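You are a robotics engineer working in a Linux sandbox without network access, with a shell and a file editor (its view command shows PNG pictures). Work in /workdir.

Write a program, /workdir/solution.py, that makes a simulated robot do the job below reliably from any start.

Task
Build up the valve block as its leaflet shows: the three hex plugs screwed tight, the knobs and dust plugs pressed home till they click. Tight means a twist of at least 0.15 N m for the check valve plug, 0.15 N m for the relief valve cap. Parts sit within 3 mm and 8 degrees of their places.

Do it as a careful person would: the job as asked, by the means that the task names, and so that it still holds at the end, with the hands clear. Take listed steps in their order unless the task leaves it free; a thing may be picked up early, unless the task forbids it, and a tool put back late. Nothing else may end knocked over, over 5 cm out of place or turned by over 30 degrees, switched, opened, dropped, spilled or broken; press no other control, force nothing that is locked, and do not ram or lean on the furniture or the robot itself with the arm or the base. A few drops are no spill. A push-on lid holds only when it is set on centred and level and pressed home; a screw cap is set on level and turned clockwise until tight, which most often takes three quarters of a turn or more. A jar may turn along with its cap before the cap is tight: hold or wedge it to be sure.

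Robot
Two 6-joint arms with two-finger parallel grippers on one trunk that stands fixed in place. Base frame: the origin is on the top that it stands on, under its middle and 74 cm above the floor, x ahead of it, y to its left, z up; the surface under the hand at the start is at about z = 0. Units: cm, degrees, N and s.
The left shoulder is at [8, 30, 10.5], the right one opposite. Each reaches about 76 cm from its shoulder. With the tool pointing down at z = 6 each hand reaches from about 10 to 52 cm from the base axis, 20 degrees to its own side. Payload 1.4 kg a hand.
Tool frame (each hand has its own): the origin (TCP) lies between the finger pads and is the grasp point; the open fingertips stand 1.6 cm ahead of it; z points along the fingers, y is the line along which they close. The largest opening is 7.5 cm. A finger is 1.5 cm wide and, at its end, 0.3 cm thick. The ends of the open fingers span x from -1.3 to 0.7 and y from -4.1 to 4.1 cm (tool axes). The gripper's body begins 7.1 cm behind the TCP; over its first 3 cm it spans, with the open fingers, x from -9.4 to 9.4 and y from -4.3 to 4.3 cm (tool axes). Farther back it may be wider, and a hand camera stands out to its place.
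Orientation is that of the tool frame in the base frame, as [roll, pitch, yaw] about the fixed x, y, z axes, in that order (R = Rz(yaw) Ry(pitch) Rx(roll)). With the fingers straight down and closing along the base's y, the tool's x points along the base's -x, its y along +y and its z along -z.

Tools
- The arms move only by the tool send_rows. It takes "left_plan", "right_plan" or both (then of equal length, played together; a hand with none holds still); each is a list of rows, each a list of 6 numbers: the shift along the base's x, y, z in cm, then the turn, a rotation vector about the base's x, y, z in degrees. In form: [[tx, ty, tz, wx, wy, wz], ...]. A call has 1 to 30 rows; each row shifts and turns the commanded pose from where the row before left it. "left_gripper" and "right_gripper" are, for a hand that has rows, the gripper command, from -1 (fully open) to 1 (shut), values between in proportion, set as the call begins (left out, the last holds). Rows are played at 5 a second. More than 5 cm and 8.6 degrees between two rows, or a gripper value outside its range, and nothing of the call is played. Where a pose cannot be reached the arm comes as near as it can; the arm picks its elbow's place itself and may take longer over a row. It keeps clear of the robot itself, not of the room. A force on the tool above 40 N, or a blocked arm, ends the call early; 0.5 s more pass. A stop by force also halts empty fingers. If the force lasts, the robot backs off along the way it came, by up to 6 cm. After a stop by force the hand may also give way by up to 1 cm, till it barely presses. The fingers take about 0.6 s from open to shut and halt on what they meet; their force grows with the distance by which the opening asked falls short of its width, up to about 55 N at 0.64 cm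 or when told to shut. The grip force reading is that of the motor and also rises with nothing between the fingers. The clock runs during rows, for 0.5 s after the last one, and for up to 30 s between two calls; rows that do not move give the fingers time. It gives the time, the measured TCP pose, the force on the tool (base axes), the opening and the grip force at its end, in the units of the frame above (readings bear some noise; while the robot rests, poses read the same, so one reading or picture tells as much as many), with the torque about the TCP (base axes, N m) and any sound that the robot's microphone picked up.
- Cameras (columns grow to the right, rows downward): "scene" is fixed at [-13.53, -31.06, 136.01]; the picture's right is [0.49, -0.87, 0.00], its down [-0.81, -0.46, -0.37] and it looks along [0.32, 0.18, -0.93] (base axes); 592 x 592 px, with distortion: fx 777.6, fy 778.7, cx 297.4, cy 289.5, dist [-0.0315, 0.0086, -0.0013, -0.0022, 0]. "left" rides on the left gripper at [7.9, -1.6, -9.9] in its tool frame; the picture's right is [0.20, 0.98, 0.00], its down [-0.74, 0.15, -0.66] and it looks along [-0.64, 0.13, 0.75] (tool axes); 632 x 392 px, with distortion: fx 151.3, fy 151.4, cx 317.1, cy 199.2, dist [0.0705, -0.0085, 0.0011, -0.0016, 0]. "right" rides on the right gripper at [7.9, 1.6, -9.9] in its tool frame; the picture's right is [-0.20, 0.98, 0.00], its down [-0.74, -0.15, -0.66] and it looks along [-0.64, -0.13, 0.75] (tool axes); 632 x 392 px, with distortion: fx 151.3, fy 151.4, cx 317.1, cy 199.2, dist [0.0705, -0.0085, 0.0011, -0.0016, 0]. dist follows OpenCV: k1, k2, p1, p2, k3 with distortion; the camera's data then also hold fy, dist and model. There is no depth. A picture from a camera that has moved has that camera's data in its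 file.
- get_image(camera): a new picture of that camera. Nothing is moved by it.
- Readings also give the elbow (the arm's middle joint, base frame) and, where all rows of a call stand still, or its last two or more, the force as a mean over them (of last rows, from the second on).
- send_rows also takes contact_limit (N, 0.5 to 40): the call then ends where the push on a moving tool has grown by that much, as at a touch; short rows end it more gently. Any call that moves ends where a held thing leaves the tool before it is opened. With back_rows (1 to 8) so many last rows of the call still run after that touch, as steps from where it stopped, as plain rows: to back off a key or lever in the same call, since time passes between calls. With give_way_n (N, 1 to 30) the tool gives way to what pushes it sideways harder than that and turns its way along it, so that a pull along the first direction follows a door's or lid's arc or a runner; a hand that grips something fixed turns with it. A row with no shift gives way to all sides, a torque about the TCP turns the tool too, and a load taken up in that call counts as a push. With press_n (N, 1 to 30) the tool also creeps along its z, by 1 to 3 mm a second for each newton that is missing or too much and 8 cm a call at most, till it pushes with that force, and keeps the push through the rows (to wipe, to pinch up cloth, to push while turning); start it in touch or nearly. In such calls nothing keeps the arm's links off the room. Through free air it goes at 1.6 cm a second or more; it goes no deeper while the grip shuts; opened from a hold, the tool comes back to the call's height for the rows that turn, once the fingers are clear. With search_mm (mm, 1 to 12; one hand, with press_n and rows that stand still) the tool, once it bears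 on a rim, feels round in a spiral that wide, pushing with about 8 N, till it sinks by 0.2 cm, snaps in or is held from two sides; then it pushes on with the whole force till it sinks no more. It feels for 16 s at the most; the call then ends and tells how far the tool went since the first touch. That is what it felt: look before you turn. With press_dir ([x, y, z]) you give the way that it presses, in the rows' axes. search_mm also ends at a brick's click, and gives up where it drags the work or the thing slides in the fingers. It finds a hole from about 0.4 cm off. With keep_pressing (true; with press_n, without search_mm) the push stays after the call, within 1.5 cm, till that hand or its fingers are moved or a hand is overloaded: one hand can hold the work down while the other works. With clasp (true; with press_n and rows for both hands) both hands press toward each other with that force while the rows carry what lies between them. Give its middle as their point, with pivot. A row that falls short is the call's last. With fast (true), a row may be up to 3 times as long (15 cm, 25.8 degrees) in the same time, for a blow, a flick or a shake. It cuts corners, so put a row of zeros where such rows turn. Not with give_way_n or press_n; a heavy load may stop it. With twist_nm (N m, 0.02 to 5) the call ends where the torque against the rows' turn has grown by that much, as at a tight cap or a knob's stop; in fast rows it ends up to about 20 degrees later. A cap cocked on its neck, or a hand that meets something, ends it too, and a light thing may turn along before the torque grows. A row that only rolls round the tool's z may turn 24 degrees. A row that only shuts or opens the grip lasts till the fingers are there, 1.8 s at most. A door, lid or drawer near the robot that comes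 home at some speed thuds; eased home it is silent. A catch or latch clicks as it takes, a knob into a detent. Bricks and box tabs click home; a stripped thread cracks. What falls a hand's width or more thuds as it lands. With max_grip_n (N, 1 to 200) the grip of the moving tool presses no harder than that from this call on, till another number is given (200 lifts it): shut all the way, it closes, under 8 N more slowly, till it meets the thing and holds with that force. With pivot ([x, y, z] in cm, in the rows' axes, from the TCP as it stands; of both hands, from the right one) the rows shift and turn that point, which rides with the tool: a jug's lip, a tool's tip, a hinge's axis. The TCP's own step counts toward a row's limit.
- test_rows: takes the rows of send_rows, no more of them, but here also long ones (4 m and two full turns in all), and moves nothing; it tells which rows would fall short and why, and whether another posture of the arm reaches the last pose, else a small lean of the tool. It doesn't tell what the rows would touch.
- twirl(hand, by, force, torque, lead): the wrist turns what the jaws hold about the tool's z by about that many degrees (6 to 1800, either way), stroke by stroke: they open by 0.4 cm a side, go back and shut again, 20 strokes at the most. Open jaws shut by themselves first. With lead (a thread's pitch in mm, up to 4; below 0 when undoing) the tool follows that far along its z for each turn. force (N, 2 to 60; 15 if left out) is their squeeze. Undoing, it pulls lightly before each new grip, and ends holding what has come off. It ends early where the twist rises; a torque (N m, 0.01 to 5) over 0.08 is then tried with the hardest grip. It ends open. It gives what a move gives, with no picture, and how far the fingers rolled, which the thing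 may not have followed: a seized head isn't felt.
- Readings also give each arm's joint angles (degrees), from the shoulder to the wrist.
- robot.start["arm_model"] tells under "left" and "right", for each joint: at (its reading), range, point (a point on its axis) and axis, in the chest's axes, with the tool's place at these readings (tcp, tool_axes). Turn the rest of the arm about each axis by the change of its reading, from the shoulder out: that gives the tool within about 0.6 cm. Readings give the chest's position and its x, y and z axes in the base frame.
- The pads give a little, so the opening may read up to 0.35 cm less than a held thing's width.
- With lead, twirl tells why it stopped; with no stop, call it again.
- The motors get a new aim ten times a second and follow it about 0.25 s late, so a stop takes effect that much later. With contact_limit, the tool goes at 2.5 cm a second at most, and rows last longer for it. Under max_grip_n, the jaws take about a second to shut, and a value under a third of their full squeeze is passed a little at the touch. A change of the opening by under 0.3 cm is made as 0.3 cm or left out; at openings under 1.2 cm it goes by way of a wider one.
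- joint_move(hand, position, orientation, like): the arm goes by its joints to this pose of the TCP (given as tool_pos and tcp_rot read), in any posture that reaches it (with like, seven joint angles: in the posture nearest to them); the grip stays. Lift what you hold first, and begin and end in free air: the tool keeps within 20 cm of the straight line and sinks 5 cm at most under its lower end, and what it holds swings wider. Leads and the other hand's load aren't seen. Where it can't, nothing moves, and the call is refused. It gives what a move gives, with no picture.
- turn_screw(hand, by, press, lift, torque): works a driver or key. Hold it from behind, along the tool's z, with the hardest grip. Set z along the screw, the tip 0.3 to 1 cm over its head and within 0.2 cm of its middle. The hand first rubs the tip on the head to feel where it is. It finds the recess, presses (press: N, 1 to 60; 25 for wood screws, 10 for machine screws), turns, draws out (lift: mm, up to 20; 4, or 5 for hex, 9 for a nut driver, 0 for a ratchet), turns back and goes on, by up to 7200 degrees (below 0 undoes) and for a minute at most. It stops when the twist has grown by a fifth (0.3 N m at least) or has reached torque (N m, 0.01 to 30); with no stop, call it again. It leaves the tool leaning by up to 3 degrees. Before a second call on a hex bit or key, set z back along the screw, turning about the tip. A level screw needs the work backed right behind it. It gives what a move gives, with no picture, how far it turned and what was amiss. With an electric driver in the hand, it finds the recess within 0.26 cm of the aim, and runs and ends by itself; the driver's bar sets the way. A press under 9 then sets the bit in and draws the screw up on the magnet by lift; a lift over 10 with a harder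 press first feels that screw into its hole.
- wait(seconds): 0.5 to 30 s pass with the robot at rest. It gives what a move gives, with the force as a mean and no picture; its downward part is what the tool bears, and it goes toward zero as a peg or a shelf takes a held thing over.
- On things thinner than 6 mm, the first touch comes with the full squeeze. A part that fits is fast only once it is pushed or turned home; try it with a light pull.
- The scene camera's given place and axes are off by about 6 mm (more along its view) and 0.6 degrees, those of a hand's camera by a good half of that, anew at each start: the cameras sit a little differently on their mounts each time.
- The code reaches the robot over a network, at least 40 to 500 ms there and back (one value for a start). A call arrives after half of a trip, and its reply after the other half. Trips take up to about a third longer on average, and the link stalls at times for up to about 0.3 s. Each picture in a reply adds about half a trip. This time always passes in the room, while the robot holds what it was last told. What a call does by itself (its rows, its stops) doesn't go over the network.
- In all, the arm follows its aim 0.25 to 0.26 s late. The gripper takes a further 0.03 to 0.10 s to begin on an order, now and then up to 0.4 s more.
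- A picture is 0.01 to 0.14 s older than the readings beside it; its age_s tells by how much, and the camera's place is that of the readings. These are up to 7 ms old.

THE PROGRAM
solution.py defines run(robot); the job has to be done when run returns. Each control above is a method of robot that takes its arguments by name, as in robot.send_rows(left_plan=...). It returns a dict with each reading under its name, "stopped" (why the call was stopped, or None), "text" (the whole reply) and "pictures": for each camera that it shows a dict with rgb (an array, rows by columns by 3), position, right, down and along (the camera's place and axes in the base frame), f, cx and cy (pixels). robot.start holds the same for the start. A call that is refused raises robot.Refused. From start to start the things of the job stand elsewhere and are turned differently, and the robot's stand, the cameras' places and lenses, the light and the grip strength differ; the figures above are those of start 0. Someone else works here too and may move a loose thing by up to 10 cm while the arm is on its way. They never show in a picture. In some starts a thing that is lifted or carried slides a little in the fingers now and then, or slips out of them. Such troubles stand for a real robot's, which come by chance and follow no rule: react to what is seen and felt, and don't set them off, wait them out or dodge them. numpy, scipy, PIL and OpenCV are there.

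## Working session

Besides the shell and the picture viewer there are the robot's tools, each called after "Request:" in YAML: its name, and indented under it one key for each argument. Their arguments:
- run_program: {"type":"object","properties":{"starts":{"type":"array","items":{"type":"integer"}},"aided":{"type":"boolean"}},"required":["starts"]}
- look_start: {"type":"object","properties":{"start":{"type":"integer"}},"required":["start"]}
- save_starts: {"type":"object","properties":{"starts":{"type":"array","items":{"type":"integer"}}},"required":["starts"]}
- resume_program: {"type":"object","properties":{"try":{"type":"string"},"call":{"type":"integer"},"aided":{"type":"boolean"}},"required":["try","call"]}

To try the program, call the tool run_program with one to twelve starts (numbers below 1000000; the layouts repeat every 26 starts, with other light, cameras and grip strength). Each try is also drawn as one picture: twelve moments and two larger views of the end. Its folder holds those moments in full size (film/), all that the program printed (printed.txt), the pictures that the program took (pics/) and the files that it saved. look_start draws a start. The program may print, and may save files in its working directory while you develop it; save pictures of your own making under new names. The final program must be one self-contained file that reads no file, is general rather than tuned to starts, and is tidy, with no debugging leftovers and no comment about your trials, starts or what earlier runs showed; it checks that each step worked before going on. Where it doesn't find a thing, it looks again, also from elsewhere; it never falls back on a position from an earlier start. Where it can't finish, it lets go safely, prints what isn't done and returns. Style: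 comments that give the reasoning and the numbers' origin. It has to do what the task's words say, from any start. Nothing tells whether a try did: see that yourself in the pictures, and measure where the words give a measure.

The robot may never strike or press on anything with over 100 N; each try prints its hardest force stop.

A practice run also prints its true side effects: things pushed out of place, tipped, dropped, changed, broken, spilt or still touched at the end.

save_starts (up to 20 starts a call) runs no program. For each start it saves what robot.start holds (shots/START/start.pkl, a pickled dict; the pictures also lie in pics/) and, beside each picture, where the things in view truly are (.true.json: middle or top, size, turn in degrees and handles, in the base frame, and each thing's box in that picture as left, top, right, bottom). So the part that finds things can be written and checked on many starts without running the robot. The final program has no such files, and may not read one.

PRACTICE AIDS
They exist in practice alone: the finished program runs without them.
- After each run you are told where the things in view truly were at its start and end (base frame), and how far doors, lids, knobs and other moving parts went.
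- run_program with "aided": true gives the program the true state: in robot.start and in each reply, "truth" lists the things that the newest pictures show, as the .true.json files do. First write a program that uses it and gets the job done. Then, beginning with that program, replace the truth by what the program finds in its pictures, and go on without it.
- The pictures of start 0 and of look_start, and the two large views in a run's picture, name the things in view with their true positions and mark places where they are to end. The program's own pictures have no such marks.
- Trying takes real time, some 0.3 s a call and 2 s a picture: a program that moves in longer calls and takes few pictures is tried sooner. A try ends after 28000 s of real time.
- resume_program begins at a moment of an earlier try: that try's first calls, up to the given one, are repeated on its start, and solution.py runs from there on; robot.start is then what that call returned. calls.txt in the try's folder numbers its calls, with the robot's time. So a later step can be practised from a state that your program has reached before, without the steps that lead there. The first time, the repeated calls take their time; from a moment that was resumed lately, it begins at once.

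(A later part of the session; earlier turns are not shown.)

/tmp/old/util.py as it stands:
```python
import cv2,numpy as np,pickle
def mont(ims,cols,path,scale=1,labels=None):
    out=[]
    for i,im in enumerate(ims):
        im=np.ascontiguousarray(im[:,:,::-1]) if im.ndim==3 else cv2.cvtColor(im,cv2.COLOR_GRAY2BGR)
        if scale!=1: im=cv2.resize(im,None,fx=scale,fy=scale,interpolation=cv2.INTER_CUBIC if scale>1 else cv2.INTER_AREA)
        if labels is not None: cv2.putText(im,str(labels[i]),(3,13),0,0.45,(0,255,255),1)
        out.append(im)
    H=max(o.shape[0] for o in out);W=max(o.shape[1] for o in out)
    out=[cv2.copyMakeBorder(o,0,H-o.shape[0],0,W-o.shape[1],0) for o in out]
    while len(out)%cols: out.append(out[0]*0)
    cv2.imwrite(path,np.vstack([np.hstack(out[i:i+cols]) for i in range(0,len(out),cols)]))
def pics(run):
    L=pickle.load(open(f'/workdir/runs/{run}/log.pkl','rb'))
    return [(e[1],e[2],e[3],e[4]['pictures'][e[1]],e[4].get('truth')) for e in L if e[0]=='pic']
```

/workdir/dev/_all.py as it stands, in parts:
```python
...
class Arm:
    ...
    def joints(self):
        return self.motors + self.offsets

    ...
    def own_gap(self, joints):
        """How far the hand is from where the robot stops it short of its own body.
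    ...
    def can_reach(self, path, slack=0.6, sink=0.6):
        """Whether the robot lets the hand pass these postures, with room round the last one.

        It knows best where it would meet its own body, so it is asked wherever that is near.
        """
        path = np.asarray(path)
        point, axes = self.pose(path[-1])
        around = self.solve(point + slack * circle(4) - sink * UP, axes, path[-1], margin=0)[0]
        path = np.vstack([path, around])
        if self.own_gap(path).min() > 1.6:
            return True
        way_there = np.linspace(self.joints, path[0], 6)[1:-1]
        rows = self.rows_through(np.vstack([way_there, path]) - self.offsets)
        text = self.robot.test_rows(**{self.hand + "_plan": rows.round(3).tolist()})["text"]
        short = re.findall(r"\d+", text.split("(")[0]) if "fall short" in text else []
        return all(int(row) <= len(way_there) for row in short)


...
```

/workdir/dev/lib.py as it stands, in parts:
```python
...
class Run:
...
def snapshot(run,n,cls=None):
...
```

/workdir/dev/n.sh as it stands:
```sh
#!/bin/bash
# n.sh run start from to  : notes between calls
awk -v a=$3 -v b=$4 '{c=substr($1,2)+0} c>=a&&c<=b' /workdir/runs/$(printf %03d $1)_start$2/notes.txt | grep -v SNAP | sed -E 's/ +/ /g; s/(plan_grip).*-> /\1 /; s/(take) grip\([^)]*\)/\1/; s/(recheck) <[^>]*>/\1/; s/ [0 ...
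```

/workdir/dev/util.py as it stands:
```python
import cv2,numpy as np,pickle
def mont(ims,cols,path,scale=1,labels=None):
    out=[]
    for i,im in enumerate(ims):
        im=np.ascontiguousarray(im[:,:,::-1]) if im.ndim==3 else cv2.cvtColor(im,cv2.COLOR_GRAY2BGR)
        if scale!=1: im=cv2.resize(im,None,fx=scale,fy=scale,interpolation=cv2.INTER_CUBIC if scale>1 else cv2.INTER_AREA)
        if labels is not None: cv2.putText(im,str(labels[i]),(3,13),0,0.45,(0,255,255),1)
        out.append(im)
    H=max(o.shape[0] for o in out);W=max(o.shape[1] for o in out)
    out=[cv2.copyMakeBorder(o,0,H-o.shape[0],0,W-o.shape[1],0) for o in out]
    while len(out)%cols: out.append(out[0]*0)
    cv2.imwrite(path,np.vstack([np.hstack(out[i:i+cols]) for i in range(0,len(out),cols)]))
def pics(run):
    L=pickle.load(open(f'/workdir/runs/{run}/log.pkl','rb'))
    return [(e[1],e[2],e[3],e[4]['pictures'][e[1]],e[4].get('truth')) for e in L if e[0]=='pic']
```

```bash
cd /workdir; cat src/60_look.py src/50_room.py
```

```text
# ---------------------------------------------------------------------------------------------
# Getting about and getting one's bearings
# ---------------------------------------------------------------------------------------------


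def aimed(heading, tilt=0.0, roll=0.0):
    """Tool axes: turned about the vertical, the fingertips tilted away from the hand's camera."""
    heading, tilt, roll = (np.asarray(angle, float)[..., None] for angle in (heading, tilt, roll))
    return turn(heading * UP) @ turn(tilt * [0, -1, 0]) @ turn(roll * [1, 0, 0]) @ DOWN


class Bench:
    """The two arms in their room: how they get about, and how they find out where they are."""

    def __init__(self, robot):
        self.robot = robot
        self.arms = [Arm(robot, "left"), Arm(robot, "right")]
        self.room = Room(self.arms)
        self.sightings = []
        self.views = []
        self.able = []  # the arms that are calibrated

    @property
    def block(self):
        return self.room.block

    def travel(self, arm, goal, opening=None, rest=4):
        """Takes an arm to a posture by a clear way, with the other arm folded away.

        An arm that is held up backs off the way it came, and keeps away from there.
        """
        for other in self.arms:
            if other is not arm and not other.folded and goal is not arm.home:
                self.travel(other, other.home, rest=1)
        for _ in range(3):
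            path = np.vstack([arm.joints, self.room.route(arm, goal, max(arm.width, opening or 0))])
            if arm.follow(path[1:], speed=15 if arm.load else 25, rest=rest, opening=opening):
                return
            arm.snags.append(arm.joints)
            way = np.vstack([np.linspace(*leg, 12, endpoint=False) for leg in zip(path, path[1:])])
            away = length(way, arm.joints)
            back = way[:away.argmin() + 1][::-1]
            arm.follow(back[:1 + (length(back, arm.joints) < 7).sum()], speed=10, free=False)
            if length(goal, arm.snags[-1]) < 4:
                break
        raise Trouble(f"the {arm.hand} arm did not get there")

    def view_from(self, arm, goal):
        """A picture from that posture or, if the arm cannot get there, from where it is."""
        with suppress(Trouble):
            self.travel(arm, goal, WIDE)
        return self.snap(arm)

    def snap(self, arm):
        """A hand's picture, with what its own hand and the rest of the robot hide in it."""
        return self.furnish(arm.picture())

    def furnish(self, view):
        view.hidden = hand_mask(view.arm, view.opening)
        bulks = [[column[4 * (arm is view.arm):] for column in arm.bulk()] for arm in self.arms]
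        mast = [np.outer([0, 4, 8, 12, 16, 20], UP), np.array([5.6, 5.6, 3.5, 3.5, 3.5, 3.5])]
        view.bulk = [np.concatenate(column) for column in zip(mast, *bulks)]
        return view

    def lookouts(self, arm, low, high, count=500, heights=(12, 16)):
        """Random postures in free air, with the TCP over that part of the bench."""
        random = self.room.random
        points = np.c_[random.uniform(low, high, (count, 2)), random.uniform(*heights, count)]
        outward = np.degrees(np.arctan2(*(points - arm.base).T[1::-1]))
        axes = turn(outward[:, None] * UP) @ turn(random.uniform(0, 30, (count, 1)) * [0, -1, 0])
        axes = axes @ aimed(random.uniform(-105, 105, count), 0, random.uniform(-8, 8, count))
        joints, reached = arm.solve(points, axes)
        joints = joints[reached]
        return joints[self.room.clearance(arm, joints, WIDE) > 1.5] if len(joints) else joints

    def sight(self, view, reaches=(4, 2.5, 1.5), spread=(0.15, 0.4)):
        """Fits a hand's view to the block, and learns from it. None if the block is not seen."""
        fitted, agree, share = self.block.fit(view, view.hidden, reaches, spread)
        if agree < 60 or share < 0.5:
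            return None
        self.sightings.append((view.arm, view.motors, self.block.local(fitted.eye),
                               self.block.axes.T @ fitted.axes))
        return fitted

    def fitted_view(self, view):
        """A view with its camera's pose fitted to the block, if it shows enough of that."""
        arm, hidden = view.arm, view.hidden.copy()
        self.room.blank_out(view, hidden, self.room.tall() + (
            [arm.load.posed(*arm.pose())] if arm.load else []))
        fitted, agree, share = self.block.fit(view, hidden)
        return fitted if agree >= 40 and share > 0.4 else view

    def align(self, arm, point):
        """Corrects the arm by a look at the block, for that point near the hand."""
        view = self.snap(arm)
        fitted = self.fitted_view(view)
        arm.correct(fitted.eye + fitted.axes @ view.axes.T @ (point - view.eye) - point)
        return fitted

    def find_mount(self, arm):
        views = []
        for opening in (WIDE, 0.0, 2.8):
            arm.hold(5, opening)
            views.append(arm.picture())
        fit_mount(arm, views)

    def calibrate_arm(self, arm):
        """Looks at the block from six unlike postures and fits the joints' offsets to that."""
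        middle = self.block.origin[:2]
        postures = self.lookouts(arm, middle - [16, 22], middle + [12, 22], 900)
        hidden = hand_mask(arm, WIDE)
        worth = np.array([self.block.in_sight(view, hidden).sum()
                          / max(norm(view.eye - self.block.origin), 17) ** 2
                          for view in map(arm.view_from, postures)])
        if (worth > 0.2).sum() < 6:
            return False
        postures = postures[worth >= max(0.2, np.sort(worth)[-40:][0])]
        visited, good = [arm.joints], 0
        for _ in range(12):
            apart = np.min([norm((postures - joints) * [1, 1, 1, 1, 1, 0.4])
                            for joints in visited], axis=0)
            goal = postures[apart.argmax() if good else apart.argmin() if len(visited) == 1
                            else self.room.random.integers(len(postures))]
            visited.append(goal)
            view = self.view_from(arm, goal)
            self.views.append(view)
            if not (good and self.sight(view, (7, 5, 3, 2, 1.5), (0.5, 1.0))):
                found = spot_block(view, hidden)
                if found is None:
                    continue
                block, fitted = found
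                self.sightings.append((arm, view.motors, block.local(fitted.eye),
                                       block.axes.T @ fitted.axes))
            calibrate(self.arms, self.block, self.sightings)
            good += 1
            if good == 6:
                break
        return good >= 3

    def find_block(self):
        """The block, roughly: from the pictures at hand, or else by looking about."""
        found = spot_block(View(self.robot.start["pictures"]["scene"]))
        for attempt in range(16):
            if found:
                return found[0]
            arm = self.arms[attempt % 2]
            postures = self.lookouts(arm, [14, -40], [30, 40], 200)
            target = [26, (0, -10, 10, -25, -20, 25, 30, -35)[attempt // 2], TOP]
            hidden = hand_mask(arm, WIDE)
            probe = Block(*target[:2], 0)
            worth = [probe.in_sight(view, hidden).sum() / max(norm(view.eye - target), 24) ** 2
                     for view in map(arm.view_from, postures)]
            found = spot_block(self.view_from(arm, postures[np.argmax(worth)]), hidden)
        raise Trouble("the block was not found")

    def bearings(self):
        for arm in self.arms:
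            self.find_mount(arm)
        self.room.block = self.find_block()
        for arm in sorted(self.arms, key=lambda arm: norm(arm.base - self.block.origin)):
            if self.calibrate_arm(arm):
                self.able.append(arm)
        for view in self.views:
            view.eye, view.axes = view.arm.camera(view.motors + view.arm.offsets)
        for arm in self.able:
            arm.tint = bench_tint([view for view in self.views if view.arm is arm], self.block)
        self.views = [view for view in self.views if view.arm in self.able]
        for view in self.views:
            view.cache.clear()

    @staticmethod
    def preview(arm, joints, hidden):
        """What the hand's camera would see from a posture; only its own hand counts as in the way."""
        view = arm.view_from(joints)
        view.hidden, view.bulk = hidden, ((), ())
        return view

    def ground_seen(self, view, cells):
        """Which cells, 1 cm over what parts stand on, a view shows from near and steeply enough.

        Once the furniture is known, grey parts there would also have to stand out against it.
        """
        way = cells - view.eye
        good = view.holds(cells, 12) & (norm(way) < 33) & (-way[:, 2] > 0.55 * norm(way))
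        good &= lookup(view.hidden, view.pixel(cells)) == 0
        good &= ~self.room.behind_block(view.eye, cells, 0.2)
        for height in np.unique(cells[good, 2]) if self.room.surveyed else ():
            these = good & (cells[:, 2] == height)
            probes = cells[these, None] + np.outer([0, 1], UP)
            good[these] = ~self.room.unclear(view, probes, height - 1, grey=True).any(1)
        return good

    def survey(self, middle=None, radius=np.inf, views=()):
        """Yields new views till they and the given ones show that part of the bench."""
        x, y = np.meshgrid(np.arange(2, 58 if self.room.surveyed else 52, 1.5),
                           np.arange(-47, 43, 1.5) + self.block.origin[1])
        cells = np.c_[x.ravel(), y.ravel(), np.zeros(x.size)]
        cells[:, 2] = self.room.level(cells) + 1
        cells = cells[box_distance(cells, *self.room.body()[0]) > 0.8]
        cells = cells[cells[:, 2] < TRAY_TOP + 2]
        if middle is None:
            cells = cells[cells[:, 0] > 4]
        else:
            cells = cells[norm((cells - middle)[:, :2]) < radius]
        for arm in self.arms:
            cells = cells[norm(cells - arm.base) > 6]
        if not len(cells):
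            return
        unseen = np.ones(len(cells), bool)
        for view in views:
            unseen &= ~self.ground_seen(view, cells)
        nearest = np.array([norm(cells - arm.base) for arm in self.able]).argmin(0)
        for arm in sorted(self.able, key=lambda arm: -norm(arm.joints - arm.home)):
            own = nearest == self.able.index(arm)
            if (own & unseen).sum() < 3:
                continue
            hidden, spots = hand_mask(arm, WIDE, 8), cells[own, :2]
            postures = self.lookouts(arm, spots.min(0) - 10, spots.max(0) + 10, 800)
            sees = np.array([self.ground_seen(self.preview(arm, joints, hidden), cells)
                             for joints in postures]).reshape(-1, len(cells))
            while (gain := (sees & unseen & own).sum(1)).max(initial=0) >= 3:
                best = (gain / (norm(postures - arm.joints) + 300)).argmax()
                view = self.view_from(arm, postures[best])
                unseen &= ~(self.ground_seen(view, cells) | sees[best])
                yield view

    def look_at(self, part, unlike=()):
        """A near view of a part from a free posture, if possible from another side than these.

        A knob's hole may be anywhere round it, and shows up to 72 degrees off the line of sight.
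        """
        level, grey = self.room.level(part.centre), part.kind.colour in GREYS
        probes = part.centre + np.vstack([np.zeros(3), part.kind.radius * circle(6)])
        earlier = unit(np.reshape([view.eye for view in unlike], (-1, 3)) - part.centre)
        sides = unit(np.vstack([circle(24) + rise * UP for rise in (0.3, -0.1, -0.6)]))
        sides, options = sides[(sides @ earlier.T < 0.3).all(1)], []
        for arm in self.able:
            hidden = hand_mask(arm, WIDE, 6)
            for joints in self.lookouts(arm, part.centre[:2] - 14, part.centre[:2] + 14, 300,
                                        (4.5 if part.kind is KNOB else level + 5, 14)):
                view = self.preview(arm, joints, hidden)
                way = view.eye - part.centre
                if view.holds(probes, 25).all():
                    clear = 1 - self.room.unclear(view, probes, level, grey).mean()
                    fresh = norm(unit(way) - earlier).min(initial=0.8)
                    if part.kind is KNOB:
                        fresh = (sides @ unit(way) > 0.3).sum() / 10
                    options.append((clear ** 3 * (0.3 + fresh) / max(norm(way), 15), arm, joints))
        if not options:
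            raise Trouble(f"there is no view of the {part.kind.name}")
        return self.view_from(*max(options, key=lambda option: option[0])[1:])
# ---------------------------------------------------------------------------------------------
# What the hands must keep clear of, and ways round it
# ---------------------------------------------------------------------------------------------

TRAY_TOP = 1.8
TRAY_HALF = np.array([11.0, 9.0, TRAY_TOP])
KIT_HALF = np.array([12.1, 11.6, TRAY_TOP])  # the tray of another kit, which stands to the left
FOOT_HALF = np.array([2.2, BLOCK_HALF[1] + 2.3, 0.8])  # the block's two feet
BOLTS = [[0, y, 0.9 - TOP] for y in (12.9, -12.9)]  # the heads in the middle of those


def length(first, second):
    """Roughly how many cm the hand sweeps between two postures."""
    return norm((first - second) * [0.6, 0.6, 0.5, 0.3, 0.3, 0.15])


def box_distance(points, centre, axes, half):
    beyond = np.abs((points - centre) @ axes) - half
    return norm(np.maximum(beyond, 0)) + np.minimum(beyond.max(-1), 0)


def rod_distance(points, centre, axis, radius, half):
    along = (points - centre) @ axis
    aside = norm(points - centre - along[..., None] * axis) - radius
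    along = np.abs(along) - half
    return (np.hypot(np.maximum(aside, 0), np.maximum(along, 0))
            + np.minimum(np.maximum(aside, along), 0))


def meets_box(eye, rays, reach, centre, axes, half):
    """Which rays from the eye enter a box within that reach."""
    rays, eye = rays @ axes, (eye - centre) @ axes
    ends = np.stack([-half - eye, half - eye], -2) / np.where(rays == 0, 1e-9, rays)[..., None, :]
    enter, leave = ends.min(-2).max(-1), ends.max(-2).min(-1)
    return (enter < leave) & (leave > 0) & (enter < reach)


class Room:
    """The bench with all that stands on it, as boxes and rods."""

    def __init__(self, arms):
        self.arms = arms
        self.block = None
        self.trays = []  # (centre, axes, half sizes)
        self.kit, self.pegs = [], []
        self.parts, self.fitted = [], []  # the loose parts, and those built in
        self.surveyed = False
        # Until the leaflet is found, it is taken to be as near as it could stand.
        self.leaflets = [self.board(43.0, 0.0, 0.0, 120.0)]
        self.random = np.random.default_rng(0)

    @staticmethod
    def board(x, y, heading, half_width):
        """A leaflet by the middle of its foot. It leans back by 18 degrees on a stand 20 cm deep."""
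        axes = turn([0, 0, heading]) @ turn([0, 18, 0])
        half = np.array([10.5, half_width, 20.0])
        return np.array([x, y, 0]) + axes @ [half[0], 0, half[2] - 4], axes, half

    def body(self):
        """The block and its feet."""
        middle, axes = self.block.origin * [1, 1, 0], self.block.axes
        return [(middle, axes, np.r_[BLOCK_HALF, TOP]), (middle, axes, FOOT_HALF)]

    def bolts(self):
        heads = self.block.point(BOLTS) if self.block is not None else ()
        return [(head, UP, 0.75, 0.7) for head in heads]

    def boxes(self):
        boxes = self.trays + self.kit + self.leaflets
        if not self.surveyed:  # nothing on the bench is taller than a spool in its tray
            boxes = boxes + [(np.zeros(3), np.eye(3), np.array([99, 199, 8.3]))]
        if self.block is not None:
            middle = self.block.origin
            boxes = boxes + self.body() + [
                (middle + [0, -69, 0], np.eye(3), np.array([99, 20, 99])),  # the bench's end wall
                (middle + [66, 0, 0], np.eye(3), np.array([20, 199, 99])),  # its back wall
                (middle + [-58, -60, 0], np.eye(3), np.array([20, 20, 99]))]  # its corner behind
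        return boxes

    def level(self, point):
        """The height of what a part at that place (any stack) stands on."""
        flat = np.asarray(point) * [1, 1, 0]
        return np.max([np.zeros(flat.shape[:-1])] + [
            half[2] * (box_distance(flat, centre, axes, half) < 0)
            for centre, axes, half in self.boxes() if half[2] < 8], axis=0)

    def bears(self, part):
        """Whether a part can lie there: within the error of its place, not sunk nor afloat."""
        balls = part.balls()
        gaps = [box_distance(balls[:, :3], *box) for box in self.boxes() if box[2][2] < 8]
        sunk = np.max(balls[:, 3] - (gaps + [rod_distance(balls[:, :3], *bolt)
                                             for bolt in self.bolts()]))
        return sunk < 0.55 and self.level(part.centre + 0.6 * circle(6)).max() > part.foot - 0.1

    def unclear(self, view, points, level, grey=False):
        """Where a view cannot tell about parts that stand on that level.

        That is where something is in front, and for grey parts also where grey things are behind.
        """
        way = points - view.eye
        reach, rays = norm(way), unit(way)
        if grey:
            reach = np.maximum(reach, (level - view.eye[2]) / np.minimum(rays[..., 2], -1e-3) + 0.3)
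        unclear = lookup(view.hidden, view.pixel(points)) > 0
        plates = [(arm.base, np.eye(3), np.array([3.9, 10.3, 0.5])) for arm in self.arms]
        for box in self.boxes() + plates:
            if box[2][2] > level + 0.1 and not (grey and any(box is tray for tray in self.trays)):
                unclear |= meets_box(view.eye, rays, reach, box[0], box[1], box[2] + 0.15 * grey)
        for tray in self.trays if grey and level < 1 else ():
            unclear |= meets_box(view.eye, rays, norm(way), *tray)
        for centre, radius in zip(*view.bulk):
            along = rays @ (centre - view.eye)
            unclear |= ((norm(centre - view.eye) ** 2 - along ** 2 < radius ** 2)
                        & (along > 0) & (along < reach + radius * grey))
        return unclear

    def behind_block(self, eye, points, margin):
        """Whether the block, grown by a margin, hides points from an eye (any stacks)."""
        middle, axes, half = self.body()[0]
        return meets_box(eye, unit(points - eye), norm(points - eye), middle, axes, half + margin)

    def tall(self):
        """The built-in parts that stand out of the block."""
        return [part for part in self.fitted if part.at(part.kind.length)[2] > TOP + 0.3]

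    @staticmethod
    def blank_out(view, mask, parts):
        """Marks the pixels that show these parts, as far as they stand out of the block."""
        for part in parts:
            outline = part.points(part.kind.rings + [0, 0.15]).reshape(-1, 3)
            fill_hull(mask, view.pixel(np.maximum(outline, [-99, -99, TOP])))

    def rods(self, skip=()):
        rods = [(np.zeros(3), UP, 5.0, 4.5), (np.array([-1.0, 0, 0]), UP, 3.0, 60.0)]  # the mast
        rods += [(arm.base, UP, 5.0, 13.5) for arm in self.arms] + self.bolts()
        rods += [peg for peg in self.pegs  # an O-ring may have fallen back onto its peg
                 if not any(part.perched and norm(part.centre - peg[0]) < 1.5 for part in skip)]
        for part in self.parts + self.fitted:
            if part not in skip:
                rods += part.rods()
        return rods

    def clearance(self, arm, joints, opening, load=None, skip=(), now=False):
        """The least gap between the arm at these joint angles (any stack) and anything else.

        The leaflet, the wall and the robot itself are known less well and count as nearer,
        except at their foot, where the fingertips have to get at what has rolled against them.
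        The other arm counts as folded away, unless the question is about now.
        """
        centres, radii = arm.balls(joints, opening, load)
        gap, doubt = centres[..., 2], ramp(centres[..., 2], 1, 7) - 0.3
        for box in self.boxes():
            gap = np.minimum(gap, box_distance(centres, *box) - doubt * (box[2][2] > 15))
        low, high = centres.reshape(-1, 3).min(0) - 12, centres.reshape(-1, 3).max(0) + 12
        for rod in self.rods(skip):
            if (low[:2] < rod[0][:2]).all() and (rod[0][:2] < high[:2]).all():
                gap = np.minimum(gap, rod_distance(centres, *rod))
        gap = (gap - radii).min(-1)
        gap = np.minimum(gap, arm.own_gap(joints) + 0.4)
        points = arm.chain(joints)[2]
        # With the wrist over the arm's own foot, the least error swings the whole arm about.
        gap = np.minimum(gap, norm((points[..., 4, :] - arm.base)[..., :2]) - 8)
        for snag in arm.snags:
            gap = np.minimum(gap, length(joints, snag) / 2 - 1.5)
        for other in self.arms:
            if other is not arm:
                for centre, radius in zip(*other.bulk(None if now else other.home)):
                    gap = np.minimum(gap, (norm(centres - centre) - radii - radius - 1.5).min(-1))
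        return gap

    def route(self, arm, goal, opening, margin=1.5):
        """Joint angles to pass on the way to a goal.

        The shortest way through a net of random postures; a link is checked only once a
        shortest way uses it.
        """
        start = arm.joints

        def gaps(joints):
            return self.clearance(arm, joints, opening, arm.load, now=True)

        ends = gaps(np.array([start, goal]))

        def passable(first, second):
            count = int(length(first, second) / 1.2) + 2
            joints = first + np.linspace(0, 1, count)[:, None] * (second - first)
            # Near either end the arm may be as close to things as it is there.
            needed = np.minimum.reduce([np.full(count, margin)] + [
                gap - 0.15 + 0.12 * length(joints, end) for gap, end in zip(ends, (start, goal))])
            return (gaps(joints) >= needed).all()

        if passable(start, goal):
            return goal[None]
        for scatter in (0.6, 1.2, 2.0):
            vias = start + self.random.uniform(-0.4, 1.4, (300, 1)).clip(0, 1) * (goal - start)
            vias = vias + self.random.normal(size=(300, 6)) * scatter * [8, 14, 14, 12, 8, 12]
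            vias = np.clip(vias, *(arm.limits.T + arm.offsets + [[3], [-3]]))
            nodes = np.vstack([start, goal, vias[gaps(vias) > margin + 0.3][:70]])
            cost = length(nodes[:, None], nodes) + 4
            checked = np.zeros(cost.shape, bool)
            for _ in range(120):
                before = dijkstra(cost, indices=1, return_predecessors=True)[1]
                if before[0] < 0:
                    break
                way = [0]
                while way[-1] != 1:
                    way.append(before[way[-1]])
                for i, j in zip(way, way[1:]):
                    if not checked[i, j] and not passable(nodes[i], nodes[j]):
                        cost[i, j] = cost[j, i] = 0
                        break
                    checked[i, j] = checked[j, i] = True
                else:
                    return nodes[way[1:]]
        raise Trouble("there is no clear way")
```

```bash
cd /workdir/dev; export OMP_NUM_THREADS=1; W=230 ./n.sh 38 27 1416 1490 | cut -c1-230 | head -30; cat lib.py | head -70; python - <<'P'
from lib import *
r=Run((38,27))
import collections
for i in list(range(1040,1068))+list(range(1417,1432)):
    e=r.log[i]
    if i==1040: print(type(e), e.keys() if isinstance(e,dict) else len(e))
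    s=str(e)
    j=s.find('fall short')
    print(i, s[max(j-30,0):j+230] if j>0 else s[:60])
P
```

```text
[1416 p184] look_at <red dust plug [13.52 31.54 1.15] t0 g4.7 m0.81> pic182 pic183 -> pic184 | 
[1416 p184] recheck pic182 pic183 pic184 -> <red dust plug [13.62 31.56 1.15] t0 g4.4 m0.80> | truth-belief [-0.22 -0.26 0.05] tilt 0
[1416 p184] examine <red dust plug [13.52 31.54 1.15] t0 g4.7 m0.81> -> None | 
[1421 p186] look_at <red dust plug [13.62 31.56 1.15] t0 g4.4 m0.80> -> pic186 | 
[1421 p186] recheck pic186 -> <red dust plug [13.66 31.46 1.15] t0 g4.4 m0.79> | truth-belief [-0.26 -0.16 0.05] tilt 0
[1431 p186] touch grip(left tilt 28 op 3.0 direct False askew True risk 1.3 left 19 q [ 1. -4. 142. 69. 99. 25.]) -> -0.37337392921247775 | 
[1433 p187] look <red dust plug [13.82 31.38 1.15] t0 g0.0 m0.00> shift [0. 0. 0.] truth-belief [-0.42 -0.08 0.05] tilt 0
[1437 p188] in_hand left pic188 -> <red dust plug [0.28 0. 1.96] t158 g2.9 m1.01> | shift [0.55 0. 0.24]
[1437 p188] take <red dust plug [13.82 31.38 1.15] t0 g4.4 m0.79> pic186 -> None | pic188 w 1.58 truth-belief(tool) [-0.22 -0.42 0.17] tilt 13
[1437 p188] plan_rest left [red dust plug +9.5] -> [39.45 16.08 2.98] <red dust plug [39. 16.86 1.15] t0 g0.0 m0.00> | 
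[1444 p188] set_down left [red dust plug +9.5] -> <red dust plug [39. 16.86 1.15] t0 g2.0 m2.00> | 
[1446 p189] recheck pic189 -> <red dust plug [39.06 16.46 1.15] t0 g4.8 m0.87> | truth-belief [ 0.04 -0.06 0.05] tilt 0 DOUBT
[1448 p190] look_at <red dust plug [39.06 16.46 1.15] t0 g4.8 m0.87> pic189 -> pic190 | 
[1450 p191] look_at <red dust plug [39.06 16.46 1.15] t0 g4.8 m0.87> pic189 pic190 -> pic191 | 
[1450 p191] recheck pic189 pic190 pic191 -> <red dust plug [39.06 16.46 1.15] t0 g4.7 m0.84> | truth-belief [ 0.04 -0.06 0.05] tilt 0 DOUBT
[1450 p191] examine <red dust plug [39.06 16.46 1.15] t0 g4.8 m0.87> pic189 -> None | 
[1452 p192] recheck pic192 -> <red dust plug [38.9 16.5 1.15] t0 g4.7 m0.84> | truth-belief [ 0.2 -0.1 0.05] tilt 0 DOUBT
[1458 p192] touch grip(left tilt 0 op 3.0 direct True askew False risk 0.0 left 0 q [24. 27. 91. 61. 90. 4.]) -> 0.19611919606779998 | 
[1460 p193] look <red dust plug [39.06 16.49 1.15] t0 g4.6 m0.81> shift [0.05 0. 0. ] truth-belief [ 0.04 -0.09 0.05] tilt 0
[1470 p194] in_hand left pic194 -> <red dust plug [0.01 0. 2.12] t180 g3.2 m0.78> | shift [-0.06 0. -0.01]
[1470 p194] take <red dust plug [39.06 16.49 1.15] t0 g4.7 m0.84> pic192 -> None | pic194 w 1.57 truth-belief(tool) [ 0. 0.03 -0.19] tilt 0
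[1473 p195] in_hand left pic195 0.85 -> <red dust plug [0. 0. 2.12] t180 g2.4 m0.61> | shift [-0.01 0. -0. ]
[1473 p195] hover left [red dust plug +9.5] -> | pic195 w 1.57 truth-belief(tool) [ 0.02 -0.02 -0.11] tilt 0 local [-0. -0.05 0.05]
[1480 p195] height -1.0 [28.72 14.41 5.5 ] [1.0, -0.9, 1.9] 
[1480 p195] lower left [red dust plug +9.5] -> None | 
[1481 p195] push 8 -> True | ([28.71, 14.4, 5.36], [-0.4, -1.1, 9.5], None, 1.57)
[1482 p195] push 14 -> True | ([28.69, 14.4, 5.31], [-0.2, -1.2, 16.1], None, 1.57)
[1483 p195] heard snap
[1483 p195] push 20 -> True | ([28.71, 14.35, 5.15], [0.0, -0.1, 19.8], 'snap', 1.57)
[1484 p195] press_home left [red dust plug +9.5] -> None | 
import glob,sys
_src=''.join(open(f).read()+'\n\n' for f in sorted(glob.glob('/workdir/src/*.py')))
open('/workdir/dev/_all.py','w').write(_src)
from _all import *
from util import mont,pics
import pickle
np.set_printoptions(linewidth=200,suppress=True,precision=2)
def start(s): return pickle.load(open(f'/workdir/shots/{s%26}/start.pkl','rb'))
def rpy(a): return Rotation.from_euler('xyz',a,degrees=True).as_matrix()
import os
class Run:
    def __init__(s,name):
        if isinstance(name,tuple): name=f'{name[0]:03d}_start{name[1]}'
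        s.name=name; s.dir=f'/workdir/runs/{name}'; s.__dict__.update(pickle.load(open(s.dir+'/log.pkl','rb')))
        s.files=[f for f in sorted(os.listdir(s.dir+'/pics'),key=lambda f:int(f.split('_')[0])) if f.endswith('.png') and not f.startswith('000_')]
        s.picrep=[e for e in s.log if e[0]=='get_image']; s.files=s.files[len(s.files)-len(s.picrep):]
        e=s.extra
        while 'from' in e:
            d=pickle.load(open(f"/workdir/runs/{e['from'][0]}/log.pkl",'rb')); s.start=d['start']; e=d['extra']
        s.arms={h:Arm(s,h) for h in('left','right')}
        for h,t in s.extra.get('tint',{}).items(): s.arms[h].tint=t
        if 'offsets' in s.extra:
            for h,a in s.arms.items(): a.offsets=s.extra['offsets'][h]; a.mount=s.extra['mount'][h]; a.shift=s.extra.get('shift',{}).get(h,np.zeros(3))
            s.block=Block(*s.extra['block'])
        s.vd={v['number']:v for v in s.views}
    def rgb(s,n): return np.ascontiguousarray(cv2.imread(s.dir+'/pics/'+s.files[n-1])[:,:,::-1])
    def view(s,n,final=True):
        p=dict(list(s.picrep[n-1][2]['pictures'].values())[0]); p['rgb']=s.rgb(n); v=View(p); v.number=n
        if n in s.vd:
            d=s.vd[n]; v.arm=s.arms[d['hand']]; v.motors=d['motors']; v.opening=d['opening']; v.truth=d['truth']
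            v.eye,v.axes=v.arm.camera(v.motors+v.arm.offsets) if final else (d['eye'],d['axes'])
        return v
def crop(v,p,half=2.6,size=110,up=UP):
    """virtual pinhole view centred on p, world-up upright"""
    z=unit(p-v.eye); x=unit(np.cross(z,up)); y=np.cross(z,x); g=np.linspace(-half,half,size)
    P=p+g[None,:,None]*x+g[:,None,None]*y; px=v.pixel(P).astype(np.float32)
    return cv2.remap(v.rgb,px[...,0],px[...,1],cv2.INTER_CUBIC)
def things(r):
    T=[]
    for d in r.views:
        for t in (d['truth'] or []):
            if not any(t['name']==u['name'] and norm(np.array(t['centre'])-u['centre'])<1 for u in T): T.append(t)
    return T
def bench(r):
    """Bench with the run's final calibration and all views furnished"""
    b=Bench.__new__(Bench); b.arms=list(r.arms.values()); b.room=Room(b.arms); b.room.block=r.block; b.views=[]; b.able=b.arms
    for n,d in r.vd.items():
        last=[e for e in r.log[:d['call']] if 'left_tool_pos' in e[2]]
        for a in b.arms:
            if last: a.read(last[-1][2])
        b.views.append(b.furnish(r.view(n)))
    for a in b.arms: a.tint=bench_tint([v for v in b.views if v.arm is a],r.block)
    return b
RUNS=[(9,4),(9,12)]+[(10,s) for s in (26,34,41,43,45,50)]
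class _NoRobot:
    def test_rows(s,**k): return {'text':'ok'}
def snapshot(run,n,cls=None):
    import _all
    class U(pickle.Unpickler):
        def persistent_load(s,p):
            if p[0]=='robot': return _NoRobot()
            if p[0]=='kind': return next(k for k in KINDS if k.name==p[1])
            return getattr(_all,p[1])
    job,t=U(open(f'/workdir/runs/{run}/snap_{n}.pkl','rb')).load()
    return job,t
def show(patch,part,size=150):
    """picture+overlay | colour | edges"""
    im=patch.cut(patch.view.rgb).astype(np.float32); im=np.clip(im*min(150/np.median(im),2.0),0,255); e=patch.clues(part.kind)/patch.step**2
    z=lambda a:cv2.resize(np.clip(a,0,255).astype(np.uint8),(size,size),interpolation=cv2.INTER_CUBIC)
    d=cv2.resize(patch.drawing(part),(size,size),interpolation=cv2.INTER_LINEAR); ed=cv2.Canny((d*100).astype(np.uint8),60,100)>0
<class 'tuple'> 3
1040 one, 'text': "left hand would fall short: row 4, 5, 6, 7, 8, 9, 10 (row 4: the arm would meet the robot's body; short by 2.1 cm and 18.0 degrees; another posture of the arm reaches the last pose)", 'left hand would fall short': "row 4, 5, 6, 7, 8, 9, 10 (row 4
1041 one, 'text': "left hand would fall short: row 4, 5, 6, 7, 8, 9, 10 (row 4: the arm would meet the robot's body; short by 2.2 cm and 19.0 degrees; another posture of the arm reaches the last pose)", 'left hand would fall short': "row 4, 5, 6, 7, 8, 9, 10 (row 4
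1042 one, 'text': "left hand would fall short: row 4, 5, 6, 7, 8, 9, 10 (row 4: the arm would meet the robot's body; short by 2.5 cm and 22.0 degrees; another posture of the arm reaches the last pose)", 'left hand would fall short': "row 4, 5, 6, 7, 8, 9, 10 (row 4
1043 one, 'text': "left hand would fall short: row 4, 5, 6, 7, 8, 9, 10 (row 4: the arm would meet the robot's body; short by 2.4 cm and 21.0 degrees; another posture of the arm reaches the last pose)", 'left hand would fall short': "row 4, 5, 6, 7, 8, 9, 10 (row 4
1044 one, 'text': "left hand would fall short: row 4, 5, 6, 7, 8, 9, 10 (row 4: the arm would meet the robot's body; short by 2.7 cm and 22.0 degrees; another posture of the arm reaches the last pose)", 'left hand would fall short': "row 4, 5, 6, 7, 8, 9, 10 (row 4
1045 one, 'text': "left hand would fall short: row 4, 5, 6, 7, 8, 9, 10 (row 4: the arm would meet the robot's body; short by 2.1 cm and 20.0 degrees; another posture of the arm reaches the last pose)", 'left hand would fall short': "row 4, 5, 6, 7, 8, 9, 10 (row 4
1046 one, 'text': "left hand would fall short: row 4, 5, 6, 7, 8, 9, 10 (row 4: the arm would meet the robot's body; short by 2.3 cm and 18.0 degrees; another posture of the arm reaches the last pose)", 'left hand would fall short': "row 4, 5, 6, 7, 8, 9, 10 (row 4
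1047 one, 'text': "left hand would fall short: row 4, 5, 6, 7, 8, 9, 10 (row 4: the arm would meet the robot's body; short by 2.5 cm and 23.0 degrees; no clear posture reaches the last pose from here; it does with the tool turned by [-6.0, 13.0, 3.0] degrees about 
1048 one, 'text': "left hand would fall short: row 4, 5, 6, 7, 8, 9, 10 (row 4: the arm would meet the robot's body; short by 2.2 cm and 20.0 degrees; another posture of the arm reaches the last pose)", 'left hand would fall short': "row 4, 5, 6, 7, 8, 9, 10 (row 4
1049 one, 'text': "left hand would fall short: row 4, 5, 6, 7, 8, 9, 10 (row 4: the arm would meet the robot's body; short by 2.3 cm and 23.0 degrees; another posture of the arm reaches the last pose)", 'left hand would fall short': "row 4, 5, 6, 7, 8, 9, 10 (row 4
1050 one, 'text': "left hand would fall short: row 4, 5, 6, 7, 8, 9, 10 (row 4: the arm would meet the robot's body; short by 2.2 cm and 21.0 degrees; another posture of the arm reaches the last pose)", 'left hand would fall short': "row 4, 5, 6, 7, 8, 9, 10 (row 4
1051 one, 'text': "left hand would fall short: row 4, 5, 6, 7, 8, 9, 10 (row 4: the arm would meet the robot's body; short by 2.0 cm and 16.0 degrees; another posture of the arm reaches the last pose)", 'left hand would fall short': "row 4, 5, 6, 7, 8, 9, 10 (row 4
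1052 one, 'text': "left hand would fall short: row 4, 5, 6, 7, 8, 9, 10 (row 4: the arm would meet the robot's body; short by 2.6 cm and 25.0 degrees; another posture of the arm reaches the last pose)", 'left hand would fall short': "row 4, 5, 6, 7, 8, 9, 10 (row 4
1053 one, 'text': "left hand would fall short: row 4, 5, 6, 7, 8, 9, 10 (row 4: the arm would meet the robot's body; short by 2.1 cm and 19.0 degrees; another posture of the arm reaches the last pose)", 'left hand would fall short': "row 4, 5, 6, 7, 8, 9, 10 (row 4
1054 one, 'text': "left hand would fall short: row 4, 5, 6, 7, 8, 9, 10 (row 4: the arm would meet the robot's body; short by 2.1 cm and 18.0 degrees; another posture of the arm reaches the last pose)", 'left hand would fall short': "row 4, 5, 6, 7, 8, 9, 10 (row 4
1055 one, 'text': "left hand would fall short: row 4, 5, 6, 7, 8, 9, 10 (row 4: the arm would meet the robot's body; short by 2.2 cm and 19.0 degrees; another posture of the arm reaches the last pose)", 'left hand would fall short': "row 4, 5, 6, 7, 8, 9, 10 (row 4
1056 one, 'text': "left hand would fall short: row 4, 5, 6, 7, 8, 9, 10 (row 4: the arm would meet the robot's body; short by 2.5 cm and 22.0 degrees; another posture of the arm reaches the last pose)", 'left hand would fall short': "row 4, 5, 6, 7, 8, 9, 10 (row 4
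1057 one, 'text': "left hand would fall short: row 4, 5, 6, 7, 8, 9, 10 (row 4: the arm would meet the robot's body; short by 2.4 cm and 21.0 degrees; another posture of the arm reaches the last pose)", 'left hand would fall short': "row 4, 5, 6, 7, 8, 9, 10 (row 4
1058 one, 'text': "left hand would fall short: row 4, 5, 6, 7, 8, 9, 10 (row 4: the arm would meet the robot's body; short by 2.7 cm and 22.0 degrees; no clear posture reaches the last pose from here; it does with the tool turned by [-3.0, 14.0, 6.0] degrees about 
1059 one, 'text': "left hand would fall short: row 4, 5, 6, 7, 8, 9, 10 (row 4: the arm would meet the robot's body; short by 2.1 cm and 20.0 degrees; another posture of the arm reaches the last pose)", 'left hand would fall short': "row 4, 5, 6, 7, 8, 9, 10 (row 4
1060 one, 'text': "left hand would fall short: row 4, 5, 6, 7, 8, 9, 10 (row 4: the arm would meet the robot's body; short by 2.3 cm and 18.0 degrees; another posture of the arm reaches the last pose)", 'left hand would fall short': "row 4, 5, 6, 7, 8, 9, 10 (row 4
1061 one, 'text': "left hand would fall short: row 4, 5, 6, 7, 8, 9, 10 (row 4: the arm would meet the robot's body; short by 2.5 cm and 23.0 degrees; no clear posture reaches the last pose from here; it does with the tool turned by [-6.0, 13.0, 3.0] degrees about 
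1062 one, 'text': "left hand would fall short: row 4, 5, 6, 7, 8, 9, 10 (row 4: the arm would meet the robot's body; short by 2.2 cm and 20.0 degrees; another posture of the arm reaches the last pose)", 'left hand would fall short': "row 4, 5, 6, 7, 8, 9, 10 (row 4
1063 one, 'text': "left hand would fall short: row 4, 5, 6, 7, 8, 9, 10 (row 4: the arm would meet the robot's body; short by 2.3 cm and 23.0 degrees; another posture of the arm reaches the last pose)", 'left hand would fall short': "row 4, 5, 6, 7, 8, 9, 10 (row 4
1064 one, 'text': "left hand would fall short: row 4, 5, 6, 7, 8, 9, 10 (row 4: the arm would meet the robot's body; short by 2.2 cm and 21.0 degrees; another posture of the arm reaches the last pose)", 'left hand would fall short': "row 4, 5, 6, 7, 8, 9, 10 (row 4
1065 one, 'text': "left hand would fall short: row 4, 5, 6, 7, 8, 9, 10 (row 4: the arm would meet the robot's body; short by 2.0 cm and 16.0 degrees; no clear posture reaches the last pose from here; it does with the tool turned by [-1.0, 14.0, 4.0] degrees about 
1066 one, 'text': "left hand would fall short: row 4, 5, 6, 7, 8, 9, 10 (row 4: the arm would meet the robot's body; short by 2.6 cm and 25.0 degrees; another posture of the arm reaches the last pose)", 'left hand would fall short': "row 4, 5, 6, 7, 8, 9, 10 (row 4
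1067 ('send_rows', {'left_gripper': -1.0, 'left_plan': [[-0.1791,
1417 ('send_rows', {'left_gripper': 0.1612156220441776, 'left_pla
1418 ('get_image', {'camera': 'left'}, {'stopped': None, 'text': 
1419 ('send_rows', {'left_gripper': -1.0, 'left_plan': [[1.2973, 
1420 ('get_image', {'camera': 'left'}, {'stopped': None, 'text': 
1421 ('test_rows', {'left_plan': [[-0.494, -2.264, -1.065, -2.451
1422 ('send_rows', {'left_gripper': 0.18730448560925295, 'left_pl
1423 one, 'text': "left hand would fall short: row 9 (row 9: the arm would meet the robot's body; short by 0.8 cm and 0.0 degrees; another posture of the arm reaches the last pose)", 'left hand would fall short': "row 9 (row 9: the arm would meet the robot's body; 
1424 ('test_rows', {'left_plan': [[1.247, -0.735, 0.038, -0.668, 
1425 ('send_rows', {'left_gripper': -0.02602884772408043, 'left_p
1426 ('send_rows', {'left_gripper': -0.02602884772408043, 'left_p
1427 ('send_rows', {'left_plan': [[-0.1483, 0.0897, -0.5432, 0.70
1428 ('send_rows', {'left_plan': [[-0.0536, 0.0101, -0.1232, 0.03
1429 ('send_rows', {'left_plan': [[0.7355, -0.7642, 2.0739, -0.88
1430 ('send_rows', {'left_gripper': 0.18730448560925295, 'left_pl
1431 ('send_rows', {'left_gripper': 0.18730448560925295, 'left_pl
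```

```bash
cd /workdir/dev; export OMP_NUM_THREADS=1; cat > t10.py <<'P'
from lib import *
import _all,time
job,t=snapshot('038_start27',1039)
seat=next(s for s in job.seats if not s.done)
part=[p for p in job.room.parts if p.kind is seat.kind][0]
print(part.centre,[a.joints for a in job.arms])
for name,way in (('p1.3',partial(job.plain_grips,1.3)),('p.7',partial(job.plain_grips,.7)),('corn',job.cornered_grips)):
    t0=time.time()
    G=[g for a in job.able for g in way(a,part,seat,None)]; G.sort(key=lambda g:g.cost)
    print(name,len(G),time.time()-t0)
    for g in G[:14]+G[14:200:8]: print('  ',g.arm.hand,round(g.cost,1),round(g.risk,1),g.joints[0].round(),g.arm.own_gap(g.joints).round(1))
r=Run((38,27))
print(r.log[1040][2]['text']); print(r.log[1040][1])
P
python t10.py
```

```text
[13.48 31.5   1.15] [array([ 26.27, -14.23, 123.48,  72.  ,  89.04, -63.33]), array([  6.08, -25.43,  99.95,  79.61,  90.14,   0.03])]
p1.3 0 0.2302262783050537
p.7 0 0.19690823554992676
corn 23 2.443795919418335
   left 8.2 1.5 [  4.  -5. 143.  69. 100.  26.] [1.1 0.3]
   left 8.2 1.8 [ -1.  -5. 143.  69.  98.  23.] [0.8 0.2]
   left 8.4 1.6 [ 11.  -4. 143.  69. 103.  29.] [1.1 0.4]
   left 8.6 2.2 [  3. -10. 144.  69. 100.  26.] [0.6 0.1]
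   left 8.6 2.4 [ -3. -10. 144.  68.  98.  23.] [0.6 0.1]
   left 8.8 2.3 [ 11. -10. 145.  69. 103.  29.] [0.6 0.2]
   left 8.9 2.7 [ -9.  -7. 143.  68.  94.  20.] [0.5 0. ]
   left 9.3 2.4 [ 16.  -3. 143.  69. 104.  27.] [0.7 0.7]
   left 9.4 3.5 [-11. -13. 145.  68.  94.  19.] [ 0.1 -0.1]
   left 9.4 2.7 [ -3. -10. 144.  67.  91.  18.] [0.3 0.2]
   left 9.5 3.4 [-16.  -9. 144.  68.  92.  19.] [ 0.4 -0.2]
   left 9.6 2.8 [  1.  -4. 142.  70. 100.  31.] [ 0.8 -0.1]
   left 9.6 2.8 [ 10.  -5. 143.  68.  98.  21.] [0.2 0.6]
   left 9.7 3.3 [ -3.  -4. 142.  69.  96.  18.] [-0.1  0.3]
   left 9.8 3.0 [-10.  -4. 142.  70.  97.  26.] [ 0.9 -0.2]
   left 10.8 4.1 [ 12. -12. 145.  69. 105.  37.] [-0.2 -0.2]
left hand would fall short: row 4, 5, 6, 7, 8, 9, 10 (row 4: the arm would meet the robot's body; short by 2.1 cm and 18.0 degrees; another posture of the arm reaches the last pose)
{'left_plan': [[-2.548, 2.87, -1.964, 3.388, 3.971, 22.899], [-2.641, 1.919, -1.141, 4.117, 2.433, 22.518], [-2.598, 1.151, -0.941, 5.181, 1.965, 22.128], [-2.365, 0.546, -0.837, 6.312, 1.739, 21.596], [-2.046, 0.15, -0.812, 7.458, 1.758, 20.928], [0.015, 0.0, -2.503, 0.0, 0.0, 0.0], [0.604, -0.007, -0.6, -0.003, -0.002, -0.0], [-0.617, 0.657, 0.021, 0.151, 0.094, 0.02], [-0.584, -0.642, -0.024, -0.145, -0.091, -0.019], [0.615, -0.658, -0.02, -0.154, -0.089, -0.018]]}
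```

```bash
cd /workdir/dev; cat onblk.py; cat harness.py | head -60; cat reg.py
```

```text
from lib import *
import time
def test(rn,snap,pics,kinds):
    job,t=snapshot(f'{rn[0]:03d}_start{rn[1]}',snap); r=Run(rn); V=[]
    for n in pics:
        v=r.view(n,False); v.arm=next(a for a in job.arms if a.hand==v.arm.hand); v.arm.load=None
        job.furnish(v); v.bulk=((),()); V.append(job.fitted_view(v))
    f=job.finder; room=job.room; block=room.block
    return job,V
def scan(job,V,kinds):
    f=job.finder; room=job.room; block=room.block
    for view in V:
        for hole, radius in HOLES: fill_hull(view.hidden, view.pixel(block.point(hole) + radius * circle(16)))
        room.blank_out(view, view.hidden, room.tall())
    for kind in kinds:
        t0=time.time()
        F=[f.identify(V, block.point([x, y, 0]), TOP, [kind]) for x in np.linspace(-3.8, 3.8, 5) for y in np.linspace(-10.4, 10.4, 12)]
        F=sorted([x[kind] for x in F if x],key=lambda p:-p.gain)
        print(kind.name,round(time.time()-t0,1),[(p.centre.round(1).tolist(),int(tilt_of(p.axis)),round(p.gain,1),round(p.match,2),len(p.views)) for p in F[:4]])
if __name__=='__main__':
    print(sorted(int(re.findall(r'\d+',os.path.basename(f))[0]) for f in glob.glob('/workdir/runs/038_start273/snap_*')))
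# ---- dev harness (not part of the final program)
import pickle as _pickle, traceback as _tb, time as _time, os as _os
np.set_printoptions(linewidth=200,suppress=True,precision=2)
_LOG=[]; _NOTES=[]; _STATE={'calls':0,'pics':0,'truth':None,'time':0}
def note(*a):
    _NOTES.append(f"[{_STATE['calls']} p{_STATE['pics']} {_STATE['time']:.0f}s] "+' '.join(str(np.round(x,2)) if isinstance(x,(float,np.floating,np.ndarray)) else str(x) for x in a))
class Recorder:
    def __init__(s,r): s._r=r; s.start=r.start; s.Refused=r.Refused
    def __getattr__(s,name):
        if name.startswith('_'): raise AttributeError(name)
        f=getattr(s._r,name)
        def call(**k):
            r=f(**k); _STATE['calls']+=1
            q=dict(r); q['pictures']={c:{a:b for a,b in p.items() if a!='rgb'} for c,p in r.get('pictures',{}).items()}
            if name=='get_image': _STATE['pics']+=1
            if r.get('truth'): _STATE['truth']=r['truth']
            _STATE['time']=r.get('time',_STATE['time']) or _STATE['time']
            _LOG.append((name,k,q)); return r
        return call
_VIEWS=[]
_picture=Arm.picture
def _pic(self):
    v=_picture(self); v.number=_STATE['pics']
    _VIEWS.append(dict(number=v.number,call=_STATE['calls'],hand=self.hand,motors=v.motors.copy(),opening=v.opening,offsets=self.offsets.copy(),mount=self.mount.copy(),eye=v.eye.copy(),axes=v.axes.copy(),truth=_LOG[-1][2].get('truth')))
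    return v
Arm.picture=_pic
_EXTRA={}
def _finish(robot):
    st={k:v for k,v in robot.start.items()}
    _pickle.dump(dict(start=st,log=_LOG,views=_VIEWS,extra=_EXTRA),open('log.pkl','wb'))
    open('notes.txt','w').write('\n'.join(_NOTES)+'\n')
def run(robot):
    r=Recorder(robot); t=_time.process_time()
    try: _main(r)
    except Exception: print(_tb.format_exc()[-1500:]); note(_tb.format_exc())
    print('calls',_STATE['calls'],'pics',_STATE['pics'],'cpu',round(_time.process_time()-t))
    _finish(robot)
_follow=Arm.follow
def _fol(self,path,*a,**k):
    q0=self.joints.copy(); r=_follow(self,path,*a,**k); g=np.asarray(path)[-1]
    _EXTRA.setdefault('moves',[]).append((self.hand,_STATE['calls'],q0,np.asarray(path).copy(),self.joints.copy(),self.leads.copy(),k.get('rest',2)))
    return r
Arm.follow=_fol
# ---- snapshots for resume_program
import types as _types
_ZS={}
class _Z:
    def __init__(s,a): s.b=cv2.imencode('.png',a)[1] if a.ndim==2 else cv2.imencode('.jpg',a,[cv2.IMWRITE_JPEG_QUALITY,97,cv2.IMWRITE_JPEG_SAMPLING_FACTOR,cv2.IMWRITE_JPEG_SAMPLING_FACTOR_444])[1]
class _P(_pickle.Pickler):
    def persistent_id(s,o):
        if isinstance(o,Recorder): return ('robot',)
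        if isinstance(o,Kind): return ('kind',o.name)
        if isinstance(o,type) and globals().get(o.__name__) is o and o.__module__==Kind.__module__: return ('cls',o.__name__)
    def reducer_override(s,o):
        if isinstance(o,_Z): return (cv2.imdecode,(o.b,-1))
        if type(o).__module__==Kind.__module__ and hasattr(o,'__dict__') and not isinstance(o,(type,_types.FunctionType,Exception)):
            d=dict(o.__dict__)
            if isinstance(o,View):
                d['cache']={}
                for key in ('rgb','hidden'):
"""plan every part of a run's first snapshot, in the leaflet's order; print the odd ones"""
from lib import *
import time
for run in sys.argv[1:]:
    d=f'/workdir/runs/{run}'
    n=min(int(f.split('_')[-1][:-4]) for f in glob.glob(d+'/snap_*')); job,_=snapshot(run,n); out=[]; t0=time.time()
    for seat in job.seats:
        P=[p for p in job.room.parts if p.kind is seat.kind]
        if not P: out.append('MISSING '+seat.kind.name); continue
        p=min(P,key=lambda p:-p.centre[1]*seat.bore[1])
        try:
            g=job.plan_grip(p,seat); g2=job.plan_grip(p,seat,g)
            if g.risk>1.2 or g.askew or not g.direct: out.append(f'{p.kind.name}{p.centre[:2].round()} t{tilt_of(p.axis):.0f} risk {g.risk:.1f}'+' askew'*g.askew+' indirect'*(not g.direct))
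        except Trouble: out.append(f'NOWAY {p.kind.name} {p.centre.round(1)}')
        job.finder.forget(p); job.book(seat,True)
    print(run,round(time.time()-t0),'s:','; '.join(out),flush=True)
```

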